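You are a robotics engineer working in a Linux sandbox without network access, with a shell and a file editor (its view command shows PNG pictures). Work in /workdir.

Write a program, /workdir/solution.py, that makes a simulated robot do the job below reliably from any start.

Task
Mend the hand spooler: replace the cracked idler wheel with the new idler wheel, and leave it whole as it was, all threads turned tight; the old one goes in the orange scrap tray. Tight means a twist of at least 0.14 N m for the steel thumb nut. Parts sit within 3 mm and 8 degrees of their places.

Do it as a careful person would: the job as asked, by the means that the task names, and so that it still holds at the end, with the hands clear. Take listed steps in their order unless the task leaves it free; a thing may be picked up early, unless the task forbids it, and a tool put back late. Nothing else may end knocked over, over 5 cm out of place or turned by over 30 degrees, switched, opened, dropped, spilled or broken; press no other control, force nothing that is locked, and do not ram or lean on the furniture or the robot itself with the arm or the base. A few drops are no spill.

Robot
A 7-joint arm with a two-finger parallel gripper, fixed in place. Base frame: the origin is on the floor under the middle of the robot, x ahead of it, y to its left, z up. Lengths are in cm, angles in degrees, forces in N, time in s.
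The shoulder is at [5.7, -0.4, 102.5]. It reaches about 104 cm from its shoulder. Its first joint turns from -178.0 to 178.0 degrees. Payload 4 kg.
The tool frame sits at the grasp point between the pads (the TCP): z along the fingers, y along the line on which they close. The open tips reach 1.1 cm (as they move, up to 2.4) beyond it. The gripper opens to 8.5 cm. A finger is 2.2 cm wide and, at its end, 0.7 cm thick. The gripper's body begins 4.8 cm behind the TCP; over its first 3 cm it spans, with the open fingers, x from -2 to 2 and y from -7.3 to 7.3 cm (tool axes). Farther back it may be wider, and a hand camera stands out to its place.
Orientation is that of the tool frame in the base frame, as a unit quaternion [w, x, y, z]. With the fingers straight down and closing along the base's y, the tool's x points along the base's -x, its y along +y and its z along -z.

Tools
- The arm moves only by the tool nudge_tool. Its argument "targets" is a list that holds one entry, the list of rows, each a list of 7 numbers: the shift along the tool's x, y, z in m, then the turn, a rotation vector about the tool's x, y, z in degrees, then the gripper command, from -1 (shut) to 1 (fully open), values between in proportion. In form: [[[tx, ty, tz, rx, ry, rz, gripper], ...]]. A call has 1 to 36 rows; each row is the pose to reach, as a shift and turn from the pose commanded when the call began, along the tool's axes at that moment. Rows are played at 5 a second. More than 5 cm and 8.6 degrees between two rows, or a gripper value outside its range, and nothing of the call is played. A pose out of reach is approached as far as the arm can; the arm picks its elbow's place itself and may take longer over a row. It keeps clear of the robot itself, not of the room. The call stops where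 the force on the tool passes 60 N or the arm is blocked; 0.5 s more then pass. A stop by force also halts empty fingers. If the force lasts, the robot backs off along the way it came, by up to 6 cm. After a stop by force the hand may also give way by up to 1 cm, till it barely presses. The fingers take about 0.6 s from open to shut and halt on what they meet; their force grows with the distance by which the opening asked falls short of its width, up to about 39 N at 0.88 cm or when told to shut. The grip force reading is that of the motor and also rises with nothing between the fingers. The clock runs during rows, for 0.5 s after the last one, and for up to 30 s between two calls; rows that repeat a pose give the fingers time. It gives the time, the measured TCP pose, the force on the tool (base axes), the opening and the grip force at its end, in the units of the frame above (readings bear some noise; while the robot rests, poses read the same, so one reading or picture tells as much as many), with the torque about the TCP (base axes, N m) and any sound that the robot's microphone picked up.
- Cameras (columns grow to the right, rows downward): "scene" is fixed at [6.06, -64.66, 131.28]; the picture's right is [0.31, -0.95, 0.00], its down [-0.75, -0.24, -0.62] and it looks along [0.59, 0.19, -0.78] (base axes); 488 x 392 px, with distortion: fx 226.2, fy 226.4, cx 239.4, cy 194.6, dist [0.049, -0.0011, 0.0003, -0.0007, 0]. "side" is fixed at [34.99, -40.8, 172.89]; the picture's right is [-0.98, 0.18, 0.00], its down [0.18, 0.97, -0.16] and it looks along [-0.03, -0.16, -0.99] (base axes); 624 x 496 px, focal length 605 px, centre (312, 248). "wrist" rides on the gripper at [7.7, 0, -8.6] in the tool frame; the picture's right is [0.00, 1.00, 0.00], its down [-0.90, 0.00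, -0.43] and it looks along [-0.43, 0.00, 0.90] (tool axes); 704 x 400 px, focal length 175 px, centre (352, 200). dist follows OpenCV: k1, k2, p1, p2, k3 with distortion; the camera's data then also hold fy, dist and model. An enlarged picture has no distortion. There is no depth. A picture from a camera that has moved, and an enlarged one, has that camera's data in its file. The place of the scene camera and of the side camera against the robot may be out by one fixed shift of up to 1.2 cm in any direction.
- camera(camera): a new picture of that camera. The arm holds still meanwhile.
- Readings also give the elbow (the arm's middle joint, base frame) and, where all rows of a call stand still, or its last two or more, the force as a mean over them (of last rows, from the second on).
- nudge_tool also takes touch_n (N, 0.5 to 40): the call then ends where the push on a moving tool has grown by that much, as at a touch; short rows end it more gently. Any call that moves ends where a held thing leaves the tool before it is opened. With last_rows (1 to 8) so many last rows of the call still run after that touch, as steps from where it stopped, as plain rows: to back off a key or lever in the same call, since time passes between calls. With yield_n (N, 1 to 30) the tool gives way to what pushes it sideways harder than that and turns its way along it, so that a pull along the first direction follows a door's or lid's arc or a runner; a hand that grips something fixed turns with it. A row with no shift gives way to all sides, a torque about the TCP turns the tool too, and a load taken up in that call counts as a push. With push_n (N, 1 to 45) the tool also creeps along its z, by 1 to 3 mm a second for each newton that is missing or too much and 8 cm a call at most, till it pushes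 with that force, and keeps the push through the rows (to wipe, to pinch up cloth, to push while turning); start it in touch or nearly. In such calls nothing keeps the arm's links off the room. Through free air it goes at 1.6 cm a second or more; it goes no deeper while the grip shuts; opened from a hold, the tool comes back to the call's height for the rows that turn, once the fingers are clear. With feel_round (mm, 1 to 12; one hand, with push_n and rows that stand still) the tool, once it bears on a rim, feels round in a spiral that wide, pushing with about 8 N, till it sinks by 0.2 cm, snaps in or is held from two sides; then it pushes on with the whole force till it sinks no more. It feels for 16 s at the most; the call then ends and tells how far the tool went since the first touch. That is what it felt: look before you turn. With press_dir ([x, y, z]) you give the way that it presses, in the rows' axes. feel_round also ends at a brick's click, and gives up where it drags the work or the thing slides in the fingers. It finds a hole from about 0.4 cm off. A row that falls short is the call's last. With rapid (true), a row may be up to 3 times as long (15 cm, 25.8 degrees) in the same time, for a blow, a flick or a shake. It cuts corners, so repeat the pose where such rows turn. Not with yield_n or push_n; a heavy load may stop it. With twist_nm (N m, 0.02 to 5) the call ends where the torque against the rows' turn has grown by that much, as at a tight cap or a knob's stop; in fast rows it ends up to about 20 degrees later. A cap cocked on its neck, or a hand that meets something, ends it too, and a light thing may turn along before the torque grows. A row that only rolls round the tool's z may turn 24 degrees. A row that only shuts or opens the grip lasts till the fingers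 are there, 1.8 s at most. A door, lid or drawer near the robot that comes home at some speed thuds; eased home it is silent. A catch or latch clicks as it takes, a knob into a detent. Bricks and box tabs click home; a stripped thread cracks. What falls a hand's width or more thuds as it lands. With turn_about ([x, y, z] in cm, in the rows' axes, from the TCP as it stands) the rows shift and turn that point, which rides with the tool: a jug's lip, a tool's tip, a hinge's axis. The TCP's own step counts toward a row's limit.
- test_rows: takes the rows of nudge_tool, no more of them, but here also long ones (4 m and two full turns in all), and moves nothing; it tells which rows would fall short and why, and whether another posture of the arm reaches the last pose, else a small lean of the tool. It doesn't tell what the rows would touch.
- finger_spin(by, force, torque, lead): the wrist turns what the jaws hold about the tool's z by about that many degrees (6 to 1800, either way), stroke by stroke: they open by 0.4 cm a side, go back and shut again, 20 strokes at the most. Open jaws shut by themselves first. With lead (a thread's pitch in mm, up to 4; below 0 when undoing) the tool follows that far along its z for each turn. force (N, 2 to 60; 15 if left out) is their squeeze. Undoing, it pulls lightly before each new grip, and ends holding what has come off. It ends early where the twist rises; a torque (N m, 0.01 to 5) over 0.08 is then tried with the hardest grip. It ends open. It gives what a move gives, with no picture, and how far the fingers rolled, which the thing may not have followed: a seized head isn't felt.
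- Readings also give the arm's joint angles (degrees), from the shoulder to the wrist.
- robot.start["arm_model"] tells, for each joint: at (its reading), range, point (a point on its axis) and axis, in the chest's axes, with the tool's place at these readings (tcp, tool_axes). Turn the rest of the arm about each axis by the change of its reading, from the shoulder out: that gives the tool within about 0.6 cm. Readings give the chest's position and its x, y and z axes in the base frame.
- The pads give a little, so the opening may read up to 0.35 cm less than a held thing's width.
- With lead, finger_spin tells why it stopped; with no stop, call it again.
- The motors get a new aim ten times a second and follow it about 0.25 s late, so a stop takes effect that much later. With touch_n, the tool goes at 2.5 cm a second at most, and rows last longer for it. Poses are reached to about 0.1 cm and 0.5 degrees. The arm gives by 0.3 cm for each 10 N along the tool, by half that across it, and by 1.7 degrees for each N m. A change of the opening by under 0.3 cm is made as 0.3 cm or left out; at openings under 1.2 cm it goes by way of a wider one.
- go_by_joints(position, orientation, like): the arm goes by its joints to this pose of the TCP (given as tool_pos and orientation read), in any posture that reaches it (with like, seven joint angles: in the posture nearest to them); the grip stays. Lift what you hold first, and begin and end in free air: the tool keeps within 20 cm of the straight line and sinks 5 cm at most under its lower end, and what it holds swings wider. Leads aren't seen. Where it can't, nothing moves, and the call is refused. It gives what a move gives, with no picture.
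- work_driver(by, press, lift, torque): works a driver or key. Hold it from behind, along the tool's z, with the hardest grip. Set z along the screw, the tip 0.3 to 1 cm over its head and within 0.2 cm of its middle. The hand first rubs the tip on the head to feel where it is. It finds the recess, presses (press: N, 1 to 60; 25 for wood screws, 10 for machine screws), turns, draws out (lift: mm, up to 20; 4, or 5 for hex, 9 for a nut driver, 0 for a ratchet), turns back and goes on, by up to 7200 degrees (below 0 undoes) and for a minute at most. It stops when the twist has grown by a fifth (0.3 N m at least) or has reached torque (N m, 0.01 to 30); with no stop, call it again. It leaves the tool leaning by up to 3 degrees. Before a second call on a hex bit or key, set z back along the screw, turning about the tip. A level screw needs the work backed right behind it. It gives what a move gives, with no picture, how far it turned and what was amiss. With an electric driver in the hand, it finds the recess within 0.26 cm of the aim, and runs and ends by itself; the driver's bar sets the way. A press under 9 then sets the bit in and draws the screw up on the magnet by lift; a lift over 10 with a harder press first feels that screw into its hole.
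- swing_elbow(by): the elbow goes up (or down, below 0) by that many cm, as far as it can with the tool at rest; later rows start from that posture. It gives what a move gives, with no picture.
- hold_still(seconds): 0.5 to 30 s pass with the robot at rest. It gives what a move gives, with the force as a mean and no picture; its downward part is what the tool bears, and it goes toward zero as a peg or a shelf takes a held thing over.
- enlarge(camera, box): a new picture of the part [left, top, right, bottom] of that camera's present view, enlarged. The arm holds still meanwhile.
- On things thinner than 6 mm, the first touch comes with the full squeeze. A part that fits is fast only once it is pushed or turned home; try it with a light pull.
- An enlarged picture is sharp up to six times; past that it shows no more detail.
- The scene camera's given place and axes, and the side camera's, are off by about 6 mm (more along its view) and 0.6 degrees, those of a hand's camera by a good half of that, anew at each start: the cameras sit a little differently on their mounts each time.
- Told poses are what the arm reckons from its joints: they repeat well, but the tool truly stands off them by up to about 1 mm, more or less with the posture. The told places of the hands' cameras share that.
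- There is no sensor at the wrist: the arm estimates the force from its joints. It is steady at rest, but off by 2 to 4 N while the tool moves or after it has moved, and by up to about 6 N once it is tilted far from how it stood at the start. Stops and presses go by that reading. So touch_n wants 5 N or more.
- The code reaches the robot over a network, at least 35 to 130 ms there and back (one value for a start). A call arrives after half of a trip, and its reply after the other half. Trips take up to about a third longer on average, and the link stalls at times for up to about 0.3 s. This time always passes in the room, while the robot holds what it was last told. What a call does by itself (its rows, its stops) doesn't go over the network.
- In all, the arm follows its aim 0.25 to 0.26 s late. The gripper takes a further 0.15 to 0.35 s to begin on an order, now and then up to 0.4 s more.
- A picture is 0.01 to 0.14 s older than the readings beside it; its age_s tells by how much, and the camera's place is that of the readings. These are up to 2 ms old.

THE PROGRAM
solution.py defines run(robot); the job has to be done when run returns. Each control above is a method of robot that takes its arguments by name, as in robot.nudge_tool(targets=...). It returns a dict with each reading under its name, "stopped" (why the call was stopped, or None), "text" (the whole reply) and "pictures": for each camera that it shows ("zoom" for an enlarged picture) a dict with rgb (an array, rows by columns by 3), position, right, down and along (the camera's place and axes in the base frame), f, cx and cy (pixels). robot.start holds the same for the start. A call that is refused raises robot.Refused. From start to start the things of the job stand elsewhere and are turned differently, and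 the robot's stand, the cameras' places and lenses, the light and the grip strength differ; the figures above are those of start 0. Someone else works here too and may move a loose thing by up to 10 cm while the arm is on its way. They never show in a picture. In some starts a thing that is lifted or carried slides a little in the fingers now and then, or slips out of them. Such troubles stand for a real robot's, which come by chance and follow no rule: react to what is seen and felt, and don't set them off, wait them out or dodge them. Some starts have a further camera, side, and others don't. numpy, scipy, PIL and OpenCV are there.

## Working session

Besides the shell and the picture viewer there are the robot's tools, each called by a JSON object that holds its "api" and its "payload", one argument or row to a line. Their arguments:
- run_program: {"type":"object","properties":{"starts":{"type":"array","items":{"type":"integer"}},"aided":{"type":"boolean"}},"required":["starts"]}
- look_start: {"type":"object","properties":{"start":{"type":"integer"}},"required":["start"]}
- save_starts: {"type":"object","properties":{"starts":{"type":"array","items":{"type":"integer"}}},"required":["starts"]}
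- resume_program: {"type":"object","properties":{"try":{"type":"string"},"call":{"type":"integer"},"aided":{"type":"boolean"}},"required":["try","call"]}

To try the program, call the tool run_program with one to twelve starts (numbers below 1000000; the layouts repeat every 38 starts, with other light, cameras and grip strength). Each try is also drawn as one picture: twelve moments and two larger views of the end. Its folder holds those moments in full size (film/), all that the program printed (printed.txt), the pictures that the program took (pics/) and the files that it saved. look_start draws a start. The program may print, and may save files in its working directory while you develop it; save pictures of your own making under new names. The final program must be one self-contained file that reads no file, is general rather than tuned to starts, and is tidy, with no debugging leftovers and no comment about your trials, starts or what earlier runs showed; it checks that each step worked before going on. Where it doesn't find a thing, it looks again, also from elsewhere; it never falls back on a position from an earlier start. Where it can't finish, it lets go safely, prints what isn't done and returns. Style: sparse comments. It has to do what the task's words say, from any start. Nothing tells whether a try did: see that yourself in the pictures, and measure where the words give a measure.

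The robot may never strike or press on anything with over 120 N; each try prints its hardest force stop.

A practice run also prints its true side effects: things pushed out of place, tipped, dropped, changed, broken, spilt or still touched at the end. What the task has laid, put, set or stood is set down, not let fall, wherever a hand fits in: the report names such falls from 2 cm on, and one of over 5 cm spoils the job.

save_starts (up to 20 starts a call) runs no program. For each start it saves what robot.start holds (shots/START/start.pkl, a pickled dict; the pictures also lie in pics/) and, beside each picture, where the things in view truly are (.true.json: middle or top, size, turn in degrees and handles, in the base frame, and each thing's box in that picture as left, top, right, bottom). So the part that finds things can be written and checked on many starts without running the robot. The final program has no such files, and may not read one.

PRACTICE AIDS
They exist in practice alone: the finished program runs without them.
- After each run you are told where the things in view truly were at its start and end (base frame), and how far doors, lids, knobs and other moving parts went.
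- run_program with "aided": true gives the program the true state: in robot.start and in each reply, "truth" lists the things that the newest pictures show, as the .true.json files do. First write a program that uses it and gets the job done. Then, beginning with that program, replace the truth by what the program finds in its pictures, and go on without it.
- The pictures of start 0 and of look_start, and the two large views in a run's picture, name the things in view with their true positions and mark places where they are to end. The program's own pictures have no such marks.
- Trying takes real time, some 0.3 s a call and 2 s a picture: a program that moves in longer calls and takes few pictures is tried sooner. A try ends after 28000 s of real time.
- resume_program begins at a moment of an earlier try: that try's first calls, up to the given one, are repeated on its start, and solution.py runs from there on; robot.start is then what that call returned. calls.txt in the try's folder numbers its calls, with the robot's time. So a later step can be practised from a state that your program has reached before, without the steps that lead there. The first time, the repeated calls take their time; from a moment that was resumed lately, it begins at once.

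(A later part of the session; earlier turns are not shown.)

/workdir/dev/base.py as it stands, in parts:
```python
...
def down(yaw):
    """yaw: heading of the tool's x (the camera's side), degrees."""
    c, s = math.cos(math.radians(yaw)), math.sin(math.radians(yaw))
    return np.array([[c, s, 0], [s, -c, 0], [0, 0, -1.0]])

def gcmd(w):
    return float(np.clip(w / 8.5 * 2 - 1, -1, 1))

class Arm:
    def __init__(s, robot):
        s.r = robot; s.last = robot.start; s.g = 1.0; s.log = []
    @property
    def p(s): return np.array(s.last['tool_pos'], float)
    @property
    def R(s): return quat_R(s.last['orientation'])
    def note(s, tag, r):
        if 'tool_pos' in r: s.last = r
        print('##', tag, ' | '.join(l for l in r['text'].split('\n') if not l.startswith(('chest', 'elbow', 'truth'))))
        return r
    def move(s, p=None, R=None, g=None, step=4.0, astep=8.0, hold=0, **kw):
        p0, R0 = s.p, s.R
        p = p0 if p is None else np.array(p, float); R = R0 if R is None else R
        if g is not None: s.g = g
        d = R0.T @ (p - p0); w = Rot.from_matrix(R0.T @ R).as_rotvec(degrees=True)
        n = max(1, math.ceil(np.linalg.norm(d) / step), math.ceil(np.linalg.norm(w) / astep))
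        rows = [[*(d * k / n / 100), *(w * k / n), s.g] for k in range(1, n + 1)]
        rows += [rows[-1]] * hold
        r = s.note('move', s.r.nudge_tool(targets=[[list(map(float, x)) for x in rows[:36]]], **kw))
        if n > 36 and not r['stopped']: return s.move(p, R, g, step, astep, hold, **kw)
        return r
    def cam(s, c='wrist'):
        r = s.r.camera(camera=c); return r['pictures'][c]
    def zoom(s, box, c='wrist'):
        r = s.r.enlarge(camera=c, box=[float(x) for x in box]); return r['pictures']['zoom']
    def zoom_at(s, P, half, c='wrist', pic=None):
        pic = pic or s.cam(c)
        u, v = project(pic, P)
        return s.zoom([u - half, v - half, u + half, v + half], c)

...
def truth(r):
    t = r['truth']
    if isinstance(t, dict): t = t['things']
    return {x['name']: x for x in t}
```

```bash
cd /workdir; ls runs/005_start0 runs/005_start0/pics; cut -c1-420 runs/005_start0/printed.txt | head -24; cat runs/005_start0/calls.txt | cut -c1-150 | head -40
```

```text
runs/005_start0:
calls.txt
film
film.png
pics
printed.txt
solution.py

runs/005_start0/pics:
000_scene.json
000_scene.png
000_side.json
000_side.png
000_wrist.json
000_wrist.png
001_zoom.json
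001_zoom.png
002_zoom.json
002_zoom.png
004_zoom.json
004_zoom.png
006_wrist.json
006_wrist.png
007_zoom.json
007_zoom.png
010_wrist.json
010_wrist.png
011_zoom.json
011_zoom.png
013_wrist.json
013_wrist.png
014_zoom.json
014_zoom.png
016_wrist.json
016_wrist.png
017_zoom.json
017_zoom.png
022_wrist.json
022_wrist.png
023_zoom.json
023_zoom.png
026_wrist.json
026_wrist.png
029_wrist.json
029_wrist.png
031_wrist.json
031_wrist.png
dict_keys(['stopped', 'text', 'clock', 'tool_pos', 'orientation', 'force', 'moment', 'grip_width', 'finger_force', 'joint angles', 'elbow', 'chest position', 'chest axes', 'truth', 'pictures', 'arm_model'])
[{'name': 'hand spooler', 'centre': [28.4, -61.9, 76.4], 'size': [19.0, 8.5, 4.7], 'yaw': -120.0, 'tilt': 0, 'foot_top_z': [74.0, 78.7]}, {'name': 'new idler wheel', 'centre': [11.8, -49.4, 74.6], 'size': [4.4, 4.4, 1.2], 'yaw': -13.0, 'tilt': 0, 'foot_top_z': [74.0, 75.2]}, {'name': 'steel thumb nut', 'centre': [27.5, -63.4, 78.9], 'size': [2.5, 2.5, 1.7], 'yaw': -120.0, 'tilt': 0, 'foot_top_z': [78.1, 79.8]}, {'nam
{'position': array([ 34.99, -40.8 , 172.89]), 'right': array([-0.9829,  0.1842,  0.    ]), 'down': array([ 0.1818,  0.9705, -0.1584]), 'along': array([-0.0292, -0.1557, -0.9874]), 'f': 1257.6, 'cx': 441.0, 'cy': 515.8, 'age_s': 0.035, 'rgb': (496, 624, 3)}
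{'position': array([  6.06, -64.66, 131.28]), 'right': array([ 0.3061, -0.952 ,  0.    ]), 'down': array([-0.7464, -0.24  , -0.6207]), 'along': array([ 0.5909,  0.19  , -0.7841]), 'f': 377.9, 'cx': 87.6, 'cy': 74.1, 'age_s': 0.04, 'rgb': (392, 488, 3)}
## move clock: 2.3 | tool_pos: [27.48, -58.46, 95.02] | orientation: [0.001, 0.0, 1.0, 0.003] | force: [-0.8, -1.3, -0.7] | moment: [-0.1, 0.06, 0.15] | grip_width: 8.52 | finger_force: 0.1 | joint angles: [-65.0, 48.1, 12.9, 50.7, -9.8, 82.2, -104.9] | joints allow a turn about the tool's z of: [80.0, -310.0]
dict_keys(['stopped', 'text', 'clock', 'tool_pos', 'orientation', 'force', 'moment', 'grip_width', 'finger_force', 'joint angles', 'elbow', "joints allow a turn about the tool's z of", 'chest position', 'chest axes', 'truth', 'pictures']) dict_keys([])
{'position': array([ 19.8 , -58.47, 103.64]), 'right': array([0.001, 1.   , 0.004]), 'down': array([ 0.9027, -0.0026,  0.4303]), 'along': array([ 0.4303,  0.0033, -0.9027]), 'f': 175.0, 'cx': 352.0, 'cy': 200.0, 'age_s': 0.039, 'rgb': (400, 704, 3)}
## move clock: 3.7 | tool_pos: [27.47, -63.4, 86.07] | orientation: [0.001, 0.259, 0.966, -0.003] | force: [-0.6, -1.4, 0.0] | moment: [0.1, 0.07, 0.22] | grip_width: 8.52 | finger_force: 0.0 | joint angles: [-65.2, 59.4, 18.9, 44.4, -16.5, 77.7, -131.4] | joints allow a turn about the tool's z of: [50.0, -330.0]
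{'position': array([ 20.79, -59.5 ,  94.7 ]), 'right': array([ 0.4989,  0.8667, -0.0061]), 'down': array([ 0.7824, -0.4473,  0.4335]), 'along': array([ 0.373 , -0.2211, -0.9011]), 'f': 583.5, 'cx': 349.0, 'cy': 196.3, 'age_s': 0.029, 'rgb': (400, 704, 3)}
## move clock: 7.0 | tool_pos: [27.52, -63.38, 85.92] | orientation: [-0.003, 0.719, 0.695, -0.001] | force: [-0.6, -0.3, 0.6] | moment: [-0.04, 0.06, 0.06] | grip_width: 8.52 | finger_force: 0.0 | joint angles: [-50.9, 75.2, 87.9, 44.6, -77.7, 99.0, -175.7] | out of reach, approached as far as the arm can: row 9 (row 9: joint 7 at its end (1 is at the shoulder); short by 0.0 cm and 6.0 degrees) | joints allow a turn
{'position': array([ 27.82, -55.72,  94.62]), 'right': array([ 0.9994, -0.0348, -0.0057]), 'down': array([-0.029 , -0.9025,  0.4298]), 'along': array([-0.0202, -0.4294, -0.9029]), 'f': 583.5, 'cx': 351.0, 'cy': 194.0, 'age_s': 0.046, 'rgb': (400, 704, 3)}
## move clock: 7.9 | tool_pos: [27.53, -63.38, 85.96] | orientation: [-0.002, 0.719, 0.695, -0.002] | force: [-1.4, -1.2, -0.3] | moment: [-0.05, -0.19, 0.18] | grip_width: 8.52 | finger_force: 0.0 | joint angles: [-50.7, 78.0, 95.9, 44.8, -85.2, 102.6, -175.3] | out of reach, approached as far as the arm can: row 1 (row 1: joint 7 at its end (1 is at the shoulder); short by 0.0 cm and 7.0 degrees) | joints allow a t
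{'position': array([ 27.83, -55.69,  94.62]), 'right': array([ 0.9994, -0.0352, -0.0056]), 'down': array([-0.0293, -0.9014,  0.4319]), 'along': array([-0.0203, -0.4314, -0.9019]), 'f': 583.5, 'cx': 351.3, 'cy': 194.7, 'age_s': 0.03, 'rgb': (400, 704, 3)}
## move clock: 8.8 | tool_pos: [27.5, -63.39, 85.96] | orientation: [-0.002, 0.719, 0.695, -0.002] | force: [-1.4, -1.2, -0.3] | moment: [-0.04, -0.18, 0.18] | grip_width: 8.52 | finger_force: 0.0 | joint angles: [-50.7, 77.9, 95.9, 44.8, -85.2, 102.6, -175.2] | out of reach, approached as far as the arm can: row 1 (row 1: joint 7 at its end (1 is at the shoulder); short by 0.2 cm and 8.0 degrees) | joints allow a tu
## move clock: 9.7 | tool_pos: [27.58, -63.24, 85.95] | orientation: [-0.002, 0.722, 0.692, -0.002] | force: [1.0, -1.3, -0.2] | moment: [-0.05, 0.21, 0.11] | grip_width: 8.52 | finger_force: 0.1 | joint angles: [-50.5, 77.9, 95.9, 45.2, -85.1, 102.6, -175.6] | out of reach, approached as far as the arm can: row 1 (row 1: joint 7 at its end (1 is at the shoulder); short by 0.5 cm and 7.0 degrees) | joints allow a tur
## move clock: 11.4 | tool_pos: [11.85, -49.4, 88.03] | orientation: [0.005, 0.865, 0.501, 0.002] | force: [0.0, -1.4, -1.0] | moment: [0.19, 0.03, 0.12] | grip_width: 8.52 | finger_force: 0.1 | joint angles: [-43.2, 74.7, 103.2, 92.4, -74.4, 102.2, -160.8] | joints allow a turn about the tool's z of: [10.0, -360.0]
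## move clock: 12.6 | tool_pos: [11.73, -49.38, 78.92] | orientation: [-0.002, 0.865, 0.502, -0.001] | force: [0.1, -0.8, 0.4] | moment: [-0.26, 0.13, 0.37] | grip_width: 8.52 | finger_force: 0.1 | joint angles: [-42.8, 83.0, 97.3, 96.6, -81.9, 96.3, -159.5] | joints allow a turn about the tool's z of: [10.0, -360.0]
## move clock: 13.9 | tool_pos: [11.79, -49.44, 88.09] | orientation: [-0.001, 0.867, 0.498, -0.002] | force: [-1.0, 0.2, -0.8] | moment: [-0.22, -0.16, 0.1] | grip_width: 8.52 | finger_force: 0.1 | joint angles: [-43.0, 74.8, 103.3, 91.9, -73.9, 102.1, -161.8] | joints allow a turn about the tool's z of: [10.0, -360.0]
## move clock: 15.8 | tool_pos: [11.78, -49.41, 88.01] | orientation: [-0.001, 0.867, 0.498, -0.002] | force: [-1.0, -0.3, -1.3] | mean force: [-1.02, -0.29, -1.31] | moment: [-0.14, -0.09, 0.2] | grip_width: 4.41 | finger_force: 0.1 | joint angles: [-43.1, 74.8, 103.2, 91.9, -73.9, 102.0, -161.8] | joints allow a turn about the tool's z of: [10.0, -360.0]
## move clock: 17.6 | tool_pos: [11.79, -49.42, 88.01] | orientation: [-0.001, 0.867, 0.498, -0.002] | force: [-1.1, -0.3, -1.3] | mean force: [-1.05, -0.33, -1.33] | moment: [-0.14, -0.11, 0.2] | grip_width: 2.49 | finger_force: 0.1 | joint angles: [-43.1, 74.8, 103.2, 91.9, -73.9, 102.0, -161.8] | joints allow a turn about the tool's z of: [10.0, -360.0]
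## move clock: 19.5 | tool_pos: [11.79, -49.41, 88.01] | orientation: [-0.001, 0.867, 0.498, -0.002] | force: [-1.1, -0.3, -1.3] | mean force: [-1.06, -0.33, -1.33] | moment: [-0.14, -0.11, 0.2] | grip_width: 0.0 | finger_force: 31.1 | joint angles: [-43.1, 74.8, 103.2, 91.9, -73.9, 102.0, -161.8] | joints allow a turn about the tool's z of: [10.0, -360.0]
1 0.1 s enlarge
2 0.1 s enlarge
3 2.3 s nudge_tool
4 2.3 s enlarge
5 3.7 s nudge_tool
6 3.8 s camera
7 3.8 s enlarge
8 7.0 s nudge_tool
9 7.0 s camera
10 7.1 s enlarge
11 7.9 s nudge_tool
12 8.0 s camera
13 8.0 s enlarge
14 8.8 s nudge_tool
15 8.8 s camera
16 8.9 s enlarge
17 9.7 s nudge_tool
18 11.4 s nudge_tool
19 12.6 s nudge_tool
20 12.6 s camera
21 12.7 s enlarge
22 13.9 s nudge_tool
23 15.8 s nudge_tool
24 15.9 s camera
25 17.6 s nudge_tool
26 17.7 s camera
27 19.5 s nudge_tool
28 19.5 s camera
```

View /workdir/runs/005_start0/film.png

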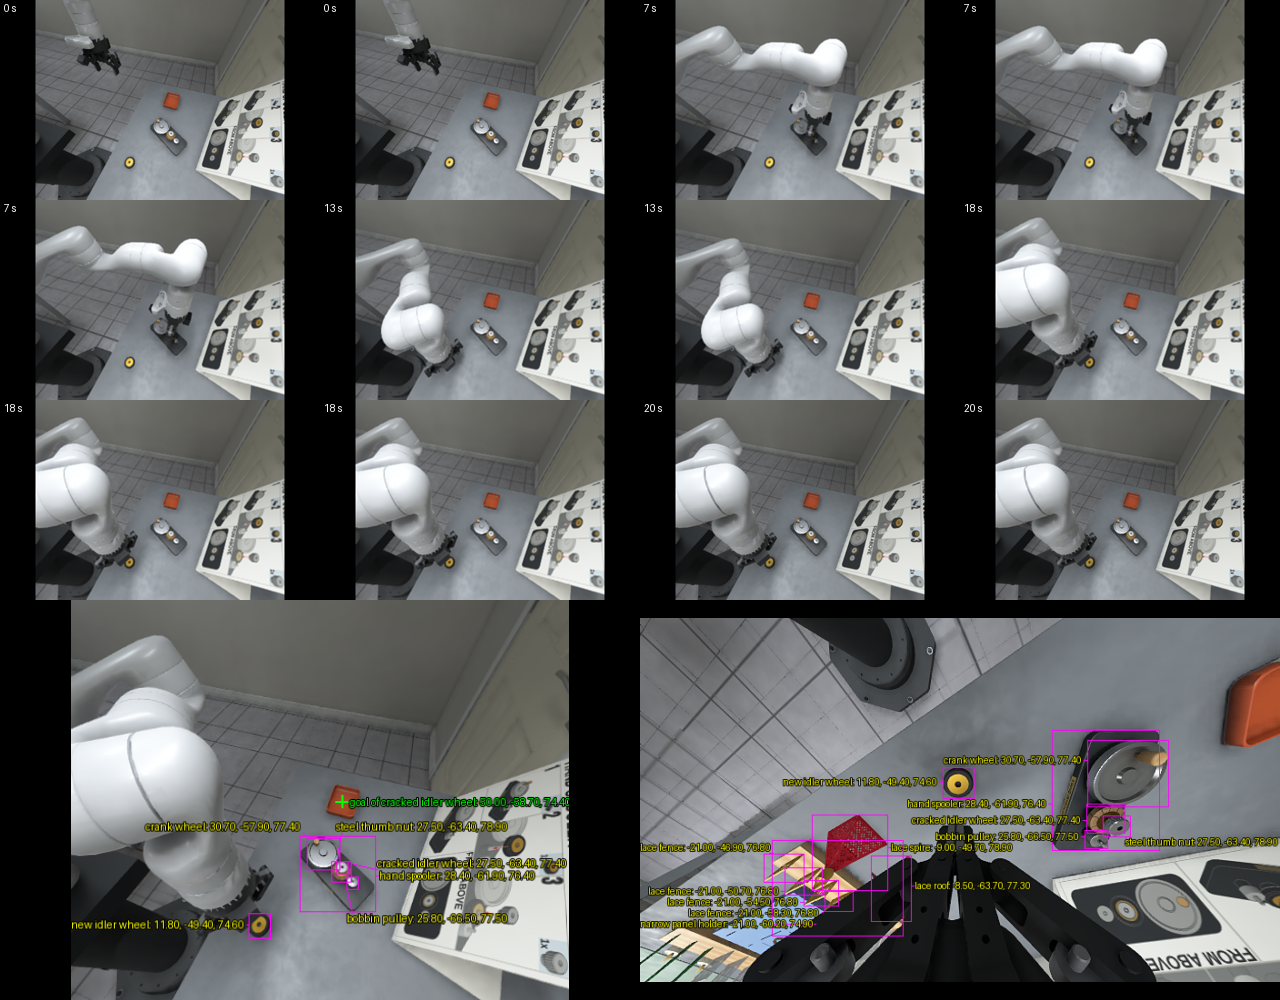

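```bash
cd /workdir; cat > m.py <<'E'
import sys,cv2,numpy as np
out=sys.argv[1]; n=int(sys.argv[2]); fs=sys.argv[3:]
ims=[cv2.imread(f) for f in fs]
H=max(i.shape[0] for i in ims); W=max(i.shape[1] for i in ims)
cs=[]
for f,i in zip(fs,ims):
    c=np.zeros((H,W,3),np.uint8); c[:i.shape[0],:i.shape[1]]=i; cv2.putText(c,f.split('/')[-1][:-4],(5,18),0,0.6,(0,255,255),1); cs.append(c)
while len(cs)%n: cs.append(np.zeros_like(cs[0]))
cv2.imwrite(out,np.vstack([np.hstack(cs[i:i+n]) for i in range(0,len(cs),n)]))
E
cd runs/005_start0/pics; python3 ../../../m.py /workdir/v/a.png 2 007_zoom.png 011_zoom.png 017_zoom.png 023_zoom.png 026_wrist.png 029_wrist.png 001_zoom.png 002_zoom.png
```

```text
(no output)
```

View /workdir/v/a.png

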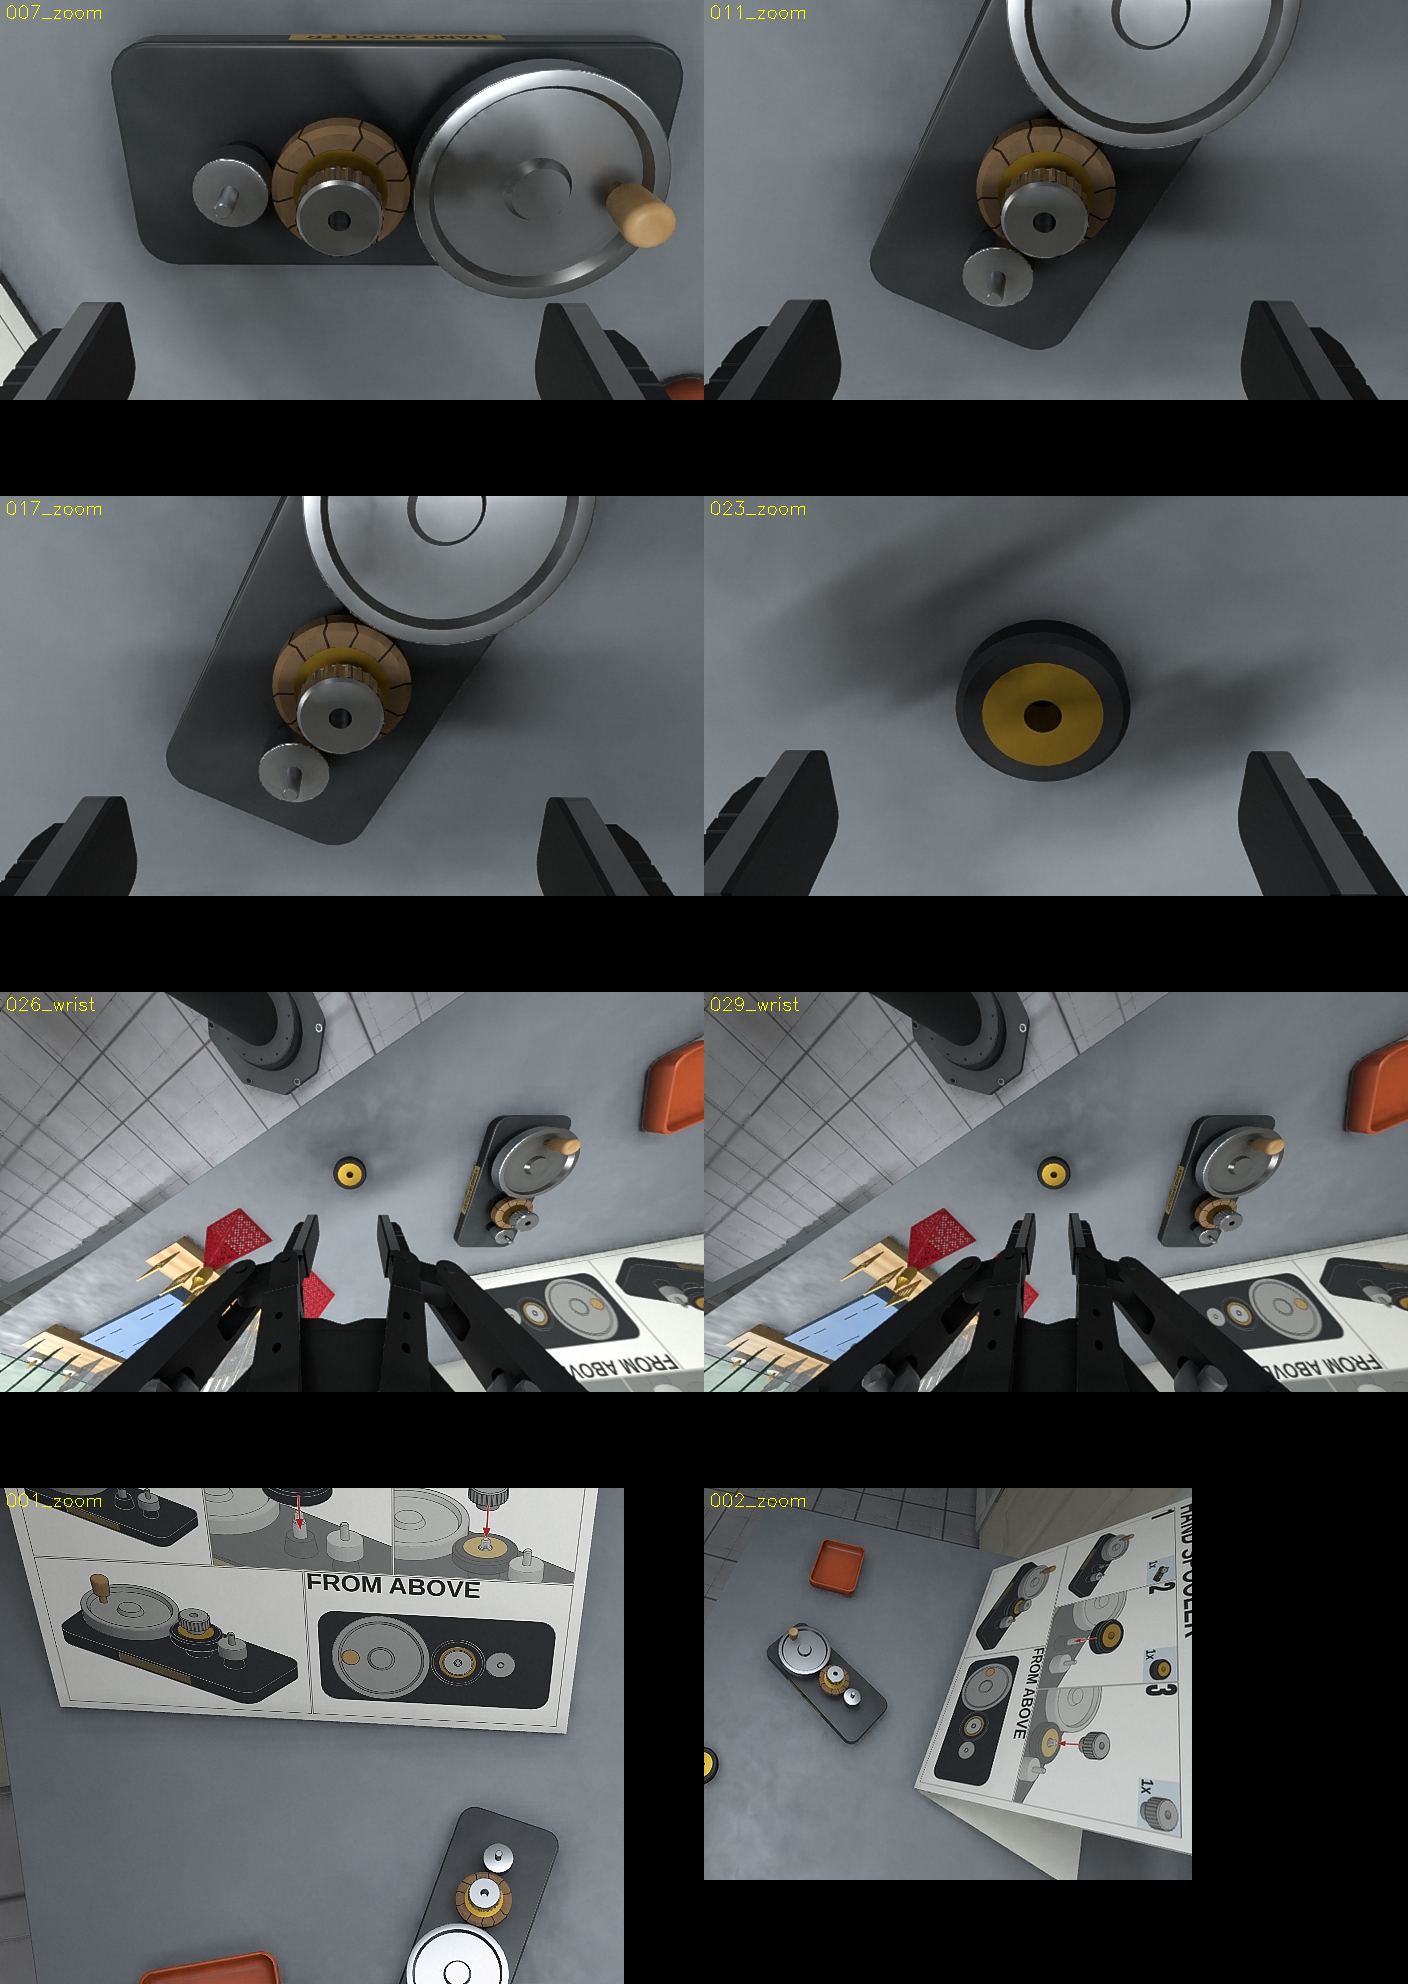

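```bash
cd /workdir; cat >> dev/base.py <<'E'

def tr(r, *names):
    T = truth(r)
    for n in names:
        if n in T: print('   truth', n, T[n]['centre'], T[n].get('yaw'), T[n].get('tilt'))
E
cat dev/base.py > solution.py; cat >> solution.py <<'E'

def run(robot):
    a = Arm(robot)
    T = truth(robot.start)
    nut = np.array(T['steel thumb nut']['centre']); new = np.array(T['new idler wheel']['centre'])
    yaw = T['hand spooler']['yaw']
    N = ('steel thumb nut', 'hand spooler', 'cracked idler wheel')
    a.move([nut[0], nut[1], 95], down(yaw), g=gcmd(3.8))
    a.move([nut[0], nut[1], 84], down(yaw))
    a.zoom_at(nut, 34)
    a.move([nut[0], nut[1], 80.9], down(yaw), step=1)
    a.zoom_at(nut, 34)
    for i in range(8):
        r = a.note('spin', robot.finger_spin(by=-360, force=30, torque=0.5, lead=-1.0))
        print(r.keys())
        r2 = robot.camera(camera='wrist'); tr(r2, *N)
        a.zoom_at(nut, 34, pic=r2['pictures']['wrist'])
        if r['grip_width'] < 2.7: break
    a.g = -1
    a.move(a.p + [0, 0, 2], step=0.5)
    a.zoom_at(nut, 34)
    a.move(a.p + [0, 0, 2], step=0.5)
    a.zoom_at(nut, 34)
    tr(robot.camera(camera='wrist'), *N)
E
```

```text
(no output)
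```

{"api": "run_program", "payload": {
  "starts": [0],
  "aided": true
}}

```text
start 0: the program ran to its end; ended at 225 s after 32 calls; force stops 0; side effects: hw nut is still touched; picture: runs/006_start0/film.png
truly, at the start (base frame, cm): hand spooler middle [28.4, -61.9, 76.4], turned -120.0 degrees; new idler wheel middle [11.8, -49.4, 74.6], turned -13.0 degrees; steel thumb nut middle [27.5, -63.4, 78.9], turned -120.0 degrees; cracked idler wheel middle [27.5, -63.4, 77.4], turned -120.0 degrees; tray top [50.0, -58.7, 74.4], turned 180.0 degrees; crank wheel middle [30.7, -57.9, 77.4], turned to 0.0 degrees (shut 0.0, open 360.0); orange scrap tray middle [50.0, -58.7, 75.0], turned 180.0 degrees; bobbin pulley middle [25.8, -66.5, 77.5], turned to 0.0 degrees (shut 0.0, open 360.0)
truly, at the end (base frame, cm): hand spooler middle [28.4, -61.9, 76.4], turned -120.0 degrees; new idler wheel middle [11.8, -49.4, 74.6], turned -13.0 degrees; steel thumb nut middle [27.5, -63.5, 84.0], turned -118.0 degrees; cracked idler wheel middle [27.5, -63.5, 77.4], turned -120.0 degrees; tray top [50.0, -58.7, 74.4], turned 180.0 degrees; bobbin pulley middle [25.8, -66.5, 77.5], turned to -0.0 degrees (shut 0.0, open 360.0); crank wheel middle [30.7, -57.9, 77.4], turned to -0.0 degrees (shut 0.0, open 360.0); orange scrap tray middle [50.0, -58.7, 75.0], turned 180.0 degrees; hand spooler leaflet middle [36.1, -91.1, 87.3], turned 166.0 degrees; lace roof middle [-8.5, -63.7, 77.3], turned -90.0 degrees; lace spire middle [-9.0, -49.7, 78.9], turned 180.0 degrees
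truly, parts that move: crank wheel turns from 0 (shut) to 360 (open) degrees: 0 at the start, 0 to 0 on the way, -0 at the end; bobbin pulley turns from 0 (shut) to 360 (open) degrees: 0 at the start, 0 to 0 on the way, -0 at the end
', 'chest axes', 'fingers rolled', 'strokes', 'truth', 'pictures'])
   truth steel thumb nut [27.5, -63.5, 79.3] -119.0 0
   truth hand spooler [28.4, -61.9, 76.4] -120.0 0
   truth cracked idler wheel [27.5, -63.5, 77.4] -120.0 0
## spin clock: 185.9 | tool_pos: [27.48, -63.39, 81.34] | orientation: [0.009, 0.861, 0.509, -0.001] | force: [-0.9, -1.5, 0.3] | mean force: [-0.85, -1.43, 0.28] | moment: [0.09, -0.11, 0.23] | grip_width: 3.75 | finger_force: 0.0 | joint angles: [-76.7, 62.0, -14.9, 48.5, 13.9, 69.9, 126.1] | fingers rolled: -360.0 | strokes: 3
dict_keys(['stopped', 'text', 'clock', 'tool_pos', 'orientation', 'force', 'mean force', 'moment', 'grip_width', 'finger_force', 'joint angles', 'elbow', 'chest position', 'chest axes', 'fingers rolled', 'strokes', 'truth', 'pictures'])
   truth steel thumb nut [27.5, -63.5, 79.4] -119.0 0
   truth hand spooler [28.4, -61.9, 76.4] -120.0 0
   truth cracked idler wheel [27.5, -63.5, 77.4] -120.0 0
## spin clock: 221.4 | tool_pos: [27.45, -63.4, 81.95] | orientation: [0.012, 0.86, 0.51, 0.005] | force: [-0.5, -0.9, -0.9] | moment: [-0.03, 0.21, -0.19] | grip_width: 2.52 | finger_force: 38.6 | joint angles: [-77.0, 61.3, -14.8, 48.6, 13.0, 69.9, 126.8] | fingers rolled: -360.0 | strokes: 3 | stopped: it has come off its thread and is still held
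dict_keys(['stopped', 'text', 'clock', 'tool_pos', 'orientation', 'force', 'moment', 'grip_width', 'finger_force', 'joint angles', 'elbow', 'chest position', 'chest axes', 'fingers rolled', 'strokes', 'truth', 'pictures'])
   truth steel thumb nut [27.5, -63.5, 80.0] -118.0 1
   truth hand spooler [28.4, -61.9, 76.4] -120.0 0
   truth cracked idler wheel [27.5, -63.5, 77.4] -120.0 0
## move clock: 222.9 | tool_pos: [27.44, -63.39, 83.96] | orientation: [0.012, 0.86, 0.51, 0.005] | force: [-0.4, -0.2, -1.0] | moment: [-0.13, 0.04, -0.04] | grip_width: 2.52 | finger_force: 39.0 | joint angles: [-76.9, 60.1, -14.9, 47.4, 12.8, 72.3, 127.0] | joints allow a turn about the tool's z of: [330.0, -60.0]
## move clock: 224.4 | tool_pos: [27.44, -63.34, 86.03] | orientation: [0.012, 0.86, 0.51, 0.005] | force: [-0.6, -1.0, 0.1] | moment: [0.26, 0.02, -0.24] | grip_width: 2.52 | finger_force: 38.8 | joint angles: [-76.8, 59.1, -15.1, 45.9, 12.6, 74.9, 127.2] | joints allow a turn about the tool's z of: [330.0, -50.0]
   truth steel thumb nut [27.5, -63.5, 84.1] -118.0 1
   truth hand spooler [28.4, -61.9, 76.4] -120.0 0
   truth cracked idler wheel [27.5, -63.5, 77.4] -120.0 0
```

```bash
cd /workdir; grep -v dict_keys runs/006_start0/printed.txt | grep -v 'truth [hc]' | cut -c1-400 | head -16; cd runs/006_start0/pics; ls *zoom.png; F=($(ls *zoom.png)); python3 ../../../m.py /workdir/v/a.png 2 ${F[0]} ${F[1]} ${F[2]} ${F[-3]} ${F[-2]} ${F[-1]}
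```

```text
## move clock: 2.6 | tool_pos: [27.46, -63.4, 95.07] | orientation: [0.001, -0.502, 0.865, 0.002] | force: [0.5, -0.6, 0.2] | moment: [-0.14, 0.18, 0.1] | grip_width: 3.84 | finger_force: 0.1 | joint angles: [-71.2, 57.9, 0.9, 29.9, -0.8, 92.4, -48.1] | joints allow a turn about the tool's z of: [130.0, -230.0]
## move clock: 3.9 | tool_pos: [27.47, -63.43, 83.96] | orientation: [-0.002, -0.496, 0.868, -0.001] | force: [-1.1, -1.1, -0.4] | moment: [0.1, -0.06, 0.21] | grip_width: 3.84 | finger_force: 0.1 | joint angles: [-70.8, 60.4, 1.6, 45.0, -1.3, 74.5, -48.5] | joints allow a turn about the tool's z of: [140.0, -240.0]
## move clock: 5.4 | tool_pos: [27.53, -63.43, 80.87] | orientation: [-0.001, -0.5, 0.866, -0.002] | force: [0.5, -0.3, 0.0] | moment: [-0.03, 0.18, 0.2] | grip_width: 3.84 | finger_force: 0.1 | joint angles: [-71.4, 62.2, -0.3, 47.0, 0.4, 70.6, -48.8] | joints allow a turn about the tool's z of: [140.0, -240.0]
## spin clock: 34.3 | tool_pos: [27.45, -63.44, 81.03] | orientation: [-0.002, 0.865, 0.502, 0.0] | force: [0.1, 0.0, -1.1] | mean force: [0.0, -0.07, -0.97] | moment: [0.0, -0.01, 0.02] | grip_width: 3.75 | finger_force: 0.1 | joint angles: [-79.8, 64.9, -26.3, 45.5, 24.8, 73.8, 120.8] | fingers rolled: -360.0 | strokes: 3
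   truth steel thumb nut [27.5, -63.5, 79.0] -120.0 0
## spin clock: 72.7 | tool_pos: [27.44, -63.48, 81.17] | orientation: [-0.001, 0.863, 0.505, -0.005] | force: [-0.6, -0.4, -0.5] | mean force: [-0.48, -0.41, -0.73] | moment: [-0.08, 0.16, 0.04] | grip_width: 3.75 | finger_force: 0.1 | joint angles: [-77.7, 63.8, -20.0, 45.8, 19.3, 72.8, 123.3] | fingers rolled: -360.0 | strokes: 3
   truth steel thumb nut [27.5, -63.5, 79.1] -119.0 0
## spin clock: 110.4 | tool_pos: [27.47, -63.42, 81.24] | orientation: [0.004, 0.862, 0.507, -0.003] | force: [0.2, -1.5, -0.2] | mean force: [0.28, -1.54, -0.16] | moment: [0.05, -0.04, 0.19] | grip_width: 3.75 | finger_force: 0.1 | joint angles: [-77.0, 62.8, -17.0, 47.1, 16.2, 71.3, 124.8] | fingers rolled: -360.0 | strokes: 3
   truth steel thumb nut [27.5, -63.5, 79.2] -119.0 0
## spin clock: 147.9 | tool_pos: [27.47, -63.4, 81.31] | orientation: [0.008, 0.862, 0.507, -0.003] | force: [-0.8, -1.8, -1.3] | mean force: [-0.86, -1.64, -1.07] | moment: [0.15, 0.08, 0.2] | grip_width: 3.75 | finger_force: 0.0 | joint angles: [-76.8, 62.2, -15.6, 48.2, 14.7, 70.2, 125.4] | fingers rolled: -360.0 | strokes: 3
   truth steel thumb nut [27.5, -63.5, 79.3] -119.0 0
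## spin clock: 185.9 | tool_pos: [27.48, -63.39, 81.34] | orientation: [0.009, 0.861, 0.509, -0.001] | force: [-0.9, -1.5, 0.3] | mean force: [-0.85, -1.43, 0.28] | moment: [0.09, -0.11, 0.23] | grip_width: 3.75 | finger_force: 0.0 | joint angles: [-76.7, 62.0, -14.9, 48.5, 13.9, 69.9, 126.1] | fingers rolled: -360.0 | strokes: 3
   truth steel thumb nut [27.5, -63.5, 79.4] -119.0 0
## spin clock: 221.4 | tool_pos: [27.45, -63.4, 81.95] | orientation: [0.012, 0.86, 0.51, 0.005] | force: [-0.5, -0.9, -0.9] | moment: [-0.03, 0.21, -0.19] | grip_width: 2.52 | finger_force: 38.6 | joint angles: [-77.0, 61.3, -14.8, 48.6, 13.0, 69.9, 126.8] | fingers rolled: -360.0 | strokes: 3 | stopped: it has come off its thread and is still held
   truth steel thumb nut [27.5, -63.5, 80.0] -118.0 1
## move clock: 222.9 | tool_pos: [27.44, -63.39, 83.96] | orientation: [0.012, 0.86, 0.51, 0.005] | force: [-0.4, -0.2, -1.0] | moment: [-0.13, 0.04, -0.04] | grip_width: 2.52 | finger_force: 39.0 | joint angles: [-76.9, 60.1, -14.9, 47.4, 12.8, 72.3, 127.0] | joints allow a turn about the tool's z of: [330.0, -60.0]
004_zoom.png
008_zoom.png
012_zoom.png
016_zoom.png
020_zoom.png
024_zoom.png
028_zoom.png
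032_zoom.png
035_zoom.png
038_zoom.png
```

View /workdir/v/a.png

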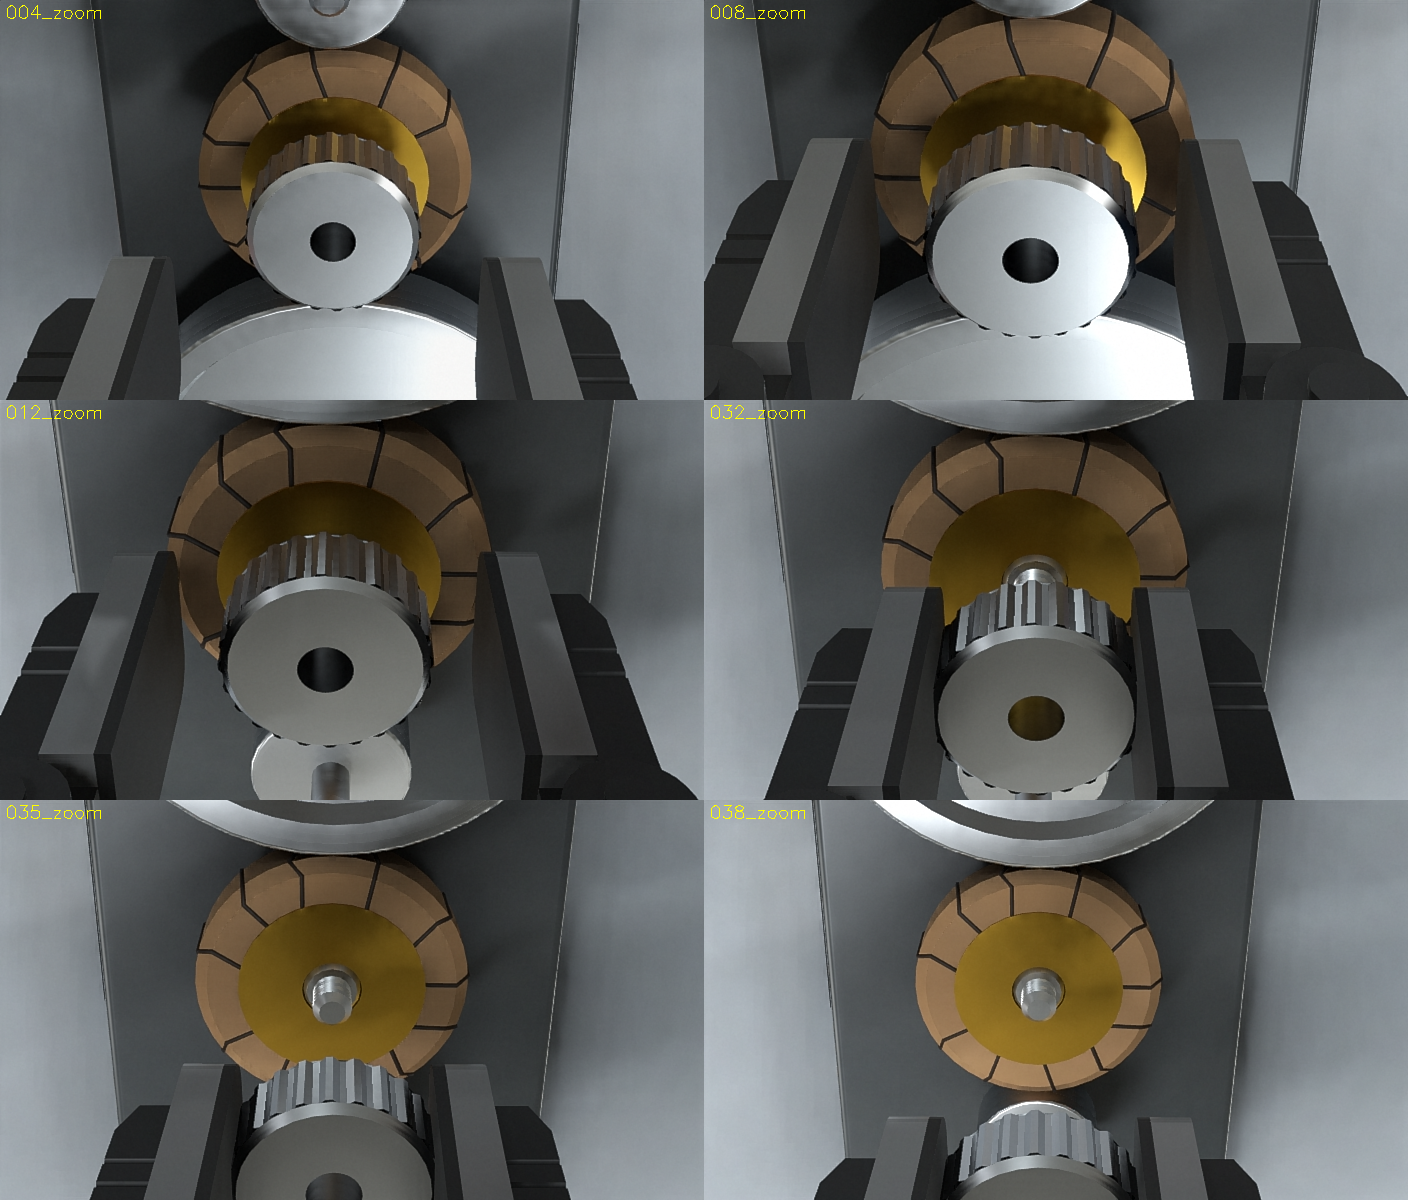

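```bash
cd /workdir; cat dev/base.py > solution.py; cat >> solution.py <<'E'

def run(robot):
    a = Arm(robot); a.g = -1
    nut = np.array([27.5, -63.45, 78.9]); new = np.array([11.8, -49.4, 74.6]); tray = np.array([50, -58.7, 74.4])
    N = ('steel thumb nut', 'hand spooler', 'cracked idler wheel', 'new idler wheel')
    def look(P, half=34):
        r2 = robot.camera(camera='wrist'); tr(r2, *N)
        a.zoom_at(P, half, pic=r2['pictures']['wrist'])
    Y = 240
    a.move(R=down(150)); a.move(R=down(Y))
    park = np.array([19.5, -57.5])
    a.move([*park, 84]); a.move([*park, 78], down(Y))
    a.move([*park, 76.0], down(Y), step=0.3, touch_n=5)
    look([*park, 75])
    a.move(g=gcmd(3.8), hold=2)
    a.move([*park, 80], down(Y)); look([*park, 75])
    a.move([park[0] + 3, park[1] + 5.2, 77.5], down(Y), g=1); look([*park, 75])
    a.move([*park, 86], down(Y), g=gcmd(5.8))
    a.move([*nut[:2], 86], down(Y)); a.move([*nut[:2], 79.2], down(Y), step=1)
    look(nut)
    a.move(g=-1, hold=2)
    a.move([*nut[:2], 82], down(Y), step=0.3); look(nut)
    a.move([*nut[:2], 87], down(Y)); look(nut)
    a.move([*tray[:2], 87], down(Y)); a.move([*tray[:2], 78], down(Y)); 
    a.move([*tray[:2], 76], down(Y), step=0.3, touch_n=5)
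    a.move(g=gcmd(5.6), hold=2)
    a.move([*tray[:2], 87], down(Y)); look(tray, 60)
    a.move([*nut[:2], 87], down(Y)); look(nut, 60)
    a.move([*nut[:2], 83], down(Y)); look(nut, 34)
    a.move([*nut[:2], 87], down(Y))
    a.move([*new[:2], 87], down(Y)); a.move([*new[:2], 76.4], down(Y), step=2); look(new)
    a.move(g=-1, hold=2); look(new)
    a.move([*new[:2], 85], down(Y)); a.move([*nut[:2], 85], down(Y)); look(nut, 60)
    a.move([*nut[:2], 81.5], down(Y)); look(nut)
    a.move([*nut[:2], 78.7], down(Y), step=0.15, touch_n=8); look(nut)
    a.move(g=gcmd(5.6), hold=2)
    a.move([*nut[:2], 86], down(Y), g=gcmd(5.6)); look(nut)
    a.move([*park, 86], down(Y), g=gcmd(3.8)); a.move([*park, 76.9], down(Y), step=2)
    a.move(g=-1, hold=2); look([*park, 75])
    a.move([*park, 85], down(Y)); a.move([*nut[:2], 85], down(Y)); look(nut, 60)
    a.move([*nut[:2], 82.3], down(Y));
    a.move([*nut[:2], 80.8], down(Y), step=0.15, touch_n=6); look(nut)
E
```

```text
(no output)
```

{"api": "resume_program", "payload": {
  "try": "006_start0",
  "call": 32,
  "aided": true
}}

```text
start 0: the program crashed; ended at 304 s after 95 calls; force stops 0; side effects: hw drum is still touched; picture: runs/007_start0/film.png
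truly, at the start (base frame, cm): hand spooler middle [28.4, -61.9, 76.4], turned -120.0 degrees; new idler wheel middle [11.8, -49.4, 74.6], turned -13.0 degrees; steel thumb nut middle [27.5, -63.4, 78.9], turned -120.0 degrees; cracked idler wheel middle [27.5, -63.4, 77.4], turned -120.0 degrees; tray top [50.0, -58.7, 74.4], turned 180.0 degrees; crank wheel middle [30.7, -57.9, 77.4], turned to 0.0 degrees (shut 0.0, open 360.0); orange scrap tray middle [50.0, -58.7, 75.0], turned 180.0 degrees; bobbin pulley middle [25.8, -66.5, 77.5], turned to 0.0 degrees (shut 0.0, open 360.0)
truly, at the end (base frame, cm): hand spooler middle [28.6, -62.0, 76.4], turned -121.0 degrees; new idler wheel middle [11.8, -49.4, 74.6], turned -13.0 degrees; steel thumb nut middle [21.2, -55.9, 75.1], turned -39.0 degrees; cracked idler wheel middle [27.7, -63.5, 77.4], turned -121.0 degrees; tray top [50.0, -58.7, 74.4], turned 180.0 degrees; crank wheel middle [31.0, -58.0, 77.4], turned to 34.7 degrees (shut 0.0, open 360.0); bobbin pulley middle [25.9, -66.5, 77.5], turned to 0.0 degrees (shut 0.0, open 360.0); orange scrap tray middle [50.0, -58.7, 75.0], turned 180.0 degrees; lace spire middle [-9.0, -49.7, 78.9], turned 180.0 degrees; lace roof middle [-8.5, -63.7, 77.3], turned -90.0 degrees; hand spooler leaflet middle [36.1, -91.1, 87.3], turned 166.0 degrees
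truly, parts that move: crank wheel turns from 0 (shut) to 360 (open) degrees: 0 at the start, -6.8 to 34.8 on the way, 34.7 at the end; bobbin pulley turns from 0 (shut) to 360 (open) degrees: 0 at the start, 0 to 0 on the way, 0 at the end
9, 84.9, -93.6, 82.9, 92.6, 92.9, 175.0] | out of reach, approached as far as the arm can: row 2 (row 2: joint 7 at its end (1 is at the shoulder); short by 0.4 cm and 1.0 degrees) | joints allow a turn about the tool's z of: [350.0, 0.0] | stopped in row 2: the force on the tool changed by as much as was asked; the commanded pose now lies on the row's line, as far along as the tool got
## move clock: 303.4 | tool_pos: [27.15, -53.84, 78.87] | orientation: [0.007, 0.194, 0.979, -0.06] | force: [-4.3, 0.2, -1.5] | mean force: [-4.55, 0.89, -1.01] | moment: [-0.03, 0.07, -0.02] | grip_width: 5.61 | finger_force: 0.1 | joint angles: [-100.0, 85.1, -93.6, 82.6, 92.4, 92.6, 175.1] | joints allow a turn about the tool's z of: [350.0, 0.0]
## move clock: 304.2 | tool_pos: [27.14, -53.83, 78.9] | orientation: [0.007, 0.192, 0.979, -0.062] | force: [-4.3, 0.2, -2.5] | moment: [0.22, 0.33, 0.17] | grip_width: 5.61 | finger_force: 0.1 | joint angles: [-100.1, 83.5, -91.3, 82.8, 90.7, 90.6, 175.0] | out of reach, approached as far as the arm can: row 1 (row 1: joint 7 at its end (1 is at the shoulder); short by 2.1 cm and 7.0 degrees) | joints allow a turn about the tool's z of: [350.0, 0.0]
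   truth steel thumb nut [21.2, -55.9, 75.1] -39.0 51
   truth hand spooler [28.6, -62.0, 76.4] -121.0 0
   truth cracked idler wheel [27.7, -63.5, 77.4] -121.0 0
   truth new idler wheel [11.8, -49.4, 74.6] -13.0 0
Traceback (most recent call last):
  File "solution.py", line 88, in run
    a.move([*tray[:2], 87], down(Y)); look(tray, 60)
                                      ~~~~^^^^^^^^^^
  File "solution.py", line 69, in look
    a.zoom_at(P, half, pic=r2['pictures']['wrist'])
    ~~~~~~~~~^^^^^^^^^^^^^^^^^^^^^^^^^^^^^^^^^^^^^^
  File "solution.py", line 46, in zoom_at
    return s.zoom([u - half, v - half, u + half, v + half], c)
           ~~~~~~^^^^^^^^^^^^^^^^^^^^^^^^^^^^^^^^^^^^^^^^^^^^^
  File "solution.py", line 42, in zoom
    r = s.r.enlarge(camera=c, box=[float(x) for x in box]); return r['pictures']['zoom']
Refused: 410.3318356200469 is not a number from 0 to 400
```

```bash
cd /workdir; python3 - <<'E'
s=open('dev/base.py').read()
i=s.index("    def move("); j=s.index("    def cam(")
s=s[:i]+'''    @property
    def heading(s):
        R = s.R; return math.degrees(math.atan2(R[1, 0], R[0, 0]))
    def turn_to(s, p, h):
        az = lambda q: math.degrees(math.atan2(q[1], q[0] - 5.7))
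        j7 = s.last['joint angles'][6] - wrap(az(p) - az(s.p))
        return wrap(j7 + h - s.heading) - j7
    def move(s, p=None, h=None, g=None, step=4.0, astep=8.0, hold=0, **kw):
        p0, R0, h0 = s.p, s.R, s.heading
        p = p0 if p is None else np.array(p, float); h = h0 if h is None else h
        if g is not None: s.g = g
        dh = s.turn_to(p, h)
        n = max(1, math.ceil(np.linalg.norm(p - p0) / step), math.ceil(abs(dh) / astep))
        rows = []
        for k in range(1, n + 1):
            w = Rot.from_matrix(R0.T @ down(h0 + dh * k / n)).as_rotvec(degrees=True)
            rows.append([*(R0.T @ (p - p0) * k / n / 100), *w, s.g])
        rows += [rows[-1]] * hold
        r = s.note('move', s.r.nudge_tool(targets=[[list(map(float, x)) for x in rows[:36]]], **kw))
        if 'out of reach' in r['text']: raise RuntimeError('reach')
        if n > 36 and not r['stopped']: return s.move(p, h, g, step, astep, hold, **kw)
        return r
'''+s[j:]
s=s.replace("def gcmd","def wrap(a):\n    return (a + 180) % 360 - 180\n\ndef gcmd")
s=s.replace("return s.zoom([u - half, v - half, u + half, v + half], c)","H, W = pic['rgb'].shape[:2]; u = np.clip(u, half, W - half); v = np.clip(v, half, H - half)\n        return s.zoom([u - half, v - half, u + half, v + half], c)")
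open('dev/base.py','w').write(s)
t=open('solution.py').read()
t=t[t.index('def run('):].replace('a.move(R=down(150)); a.move(R=down(Y))','a.move(h=Y)').replace('down(Y)','Y')
open('solution.py','w').write(s+'\n'+t)
E
```

```text
(no output)
```

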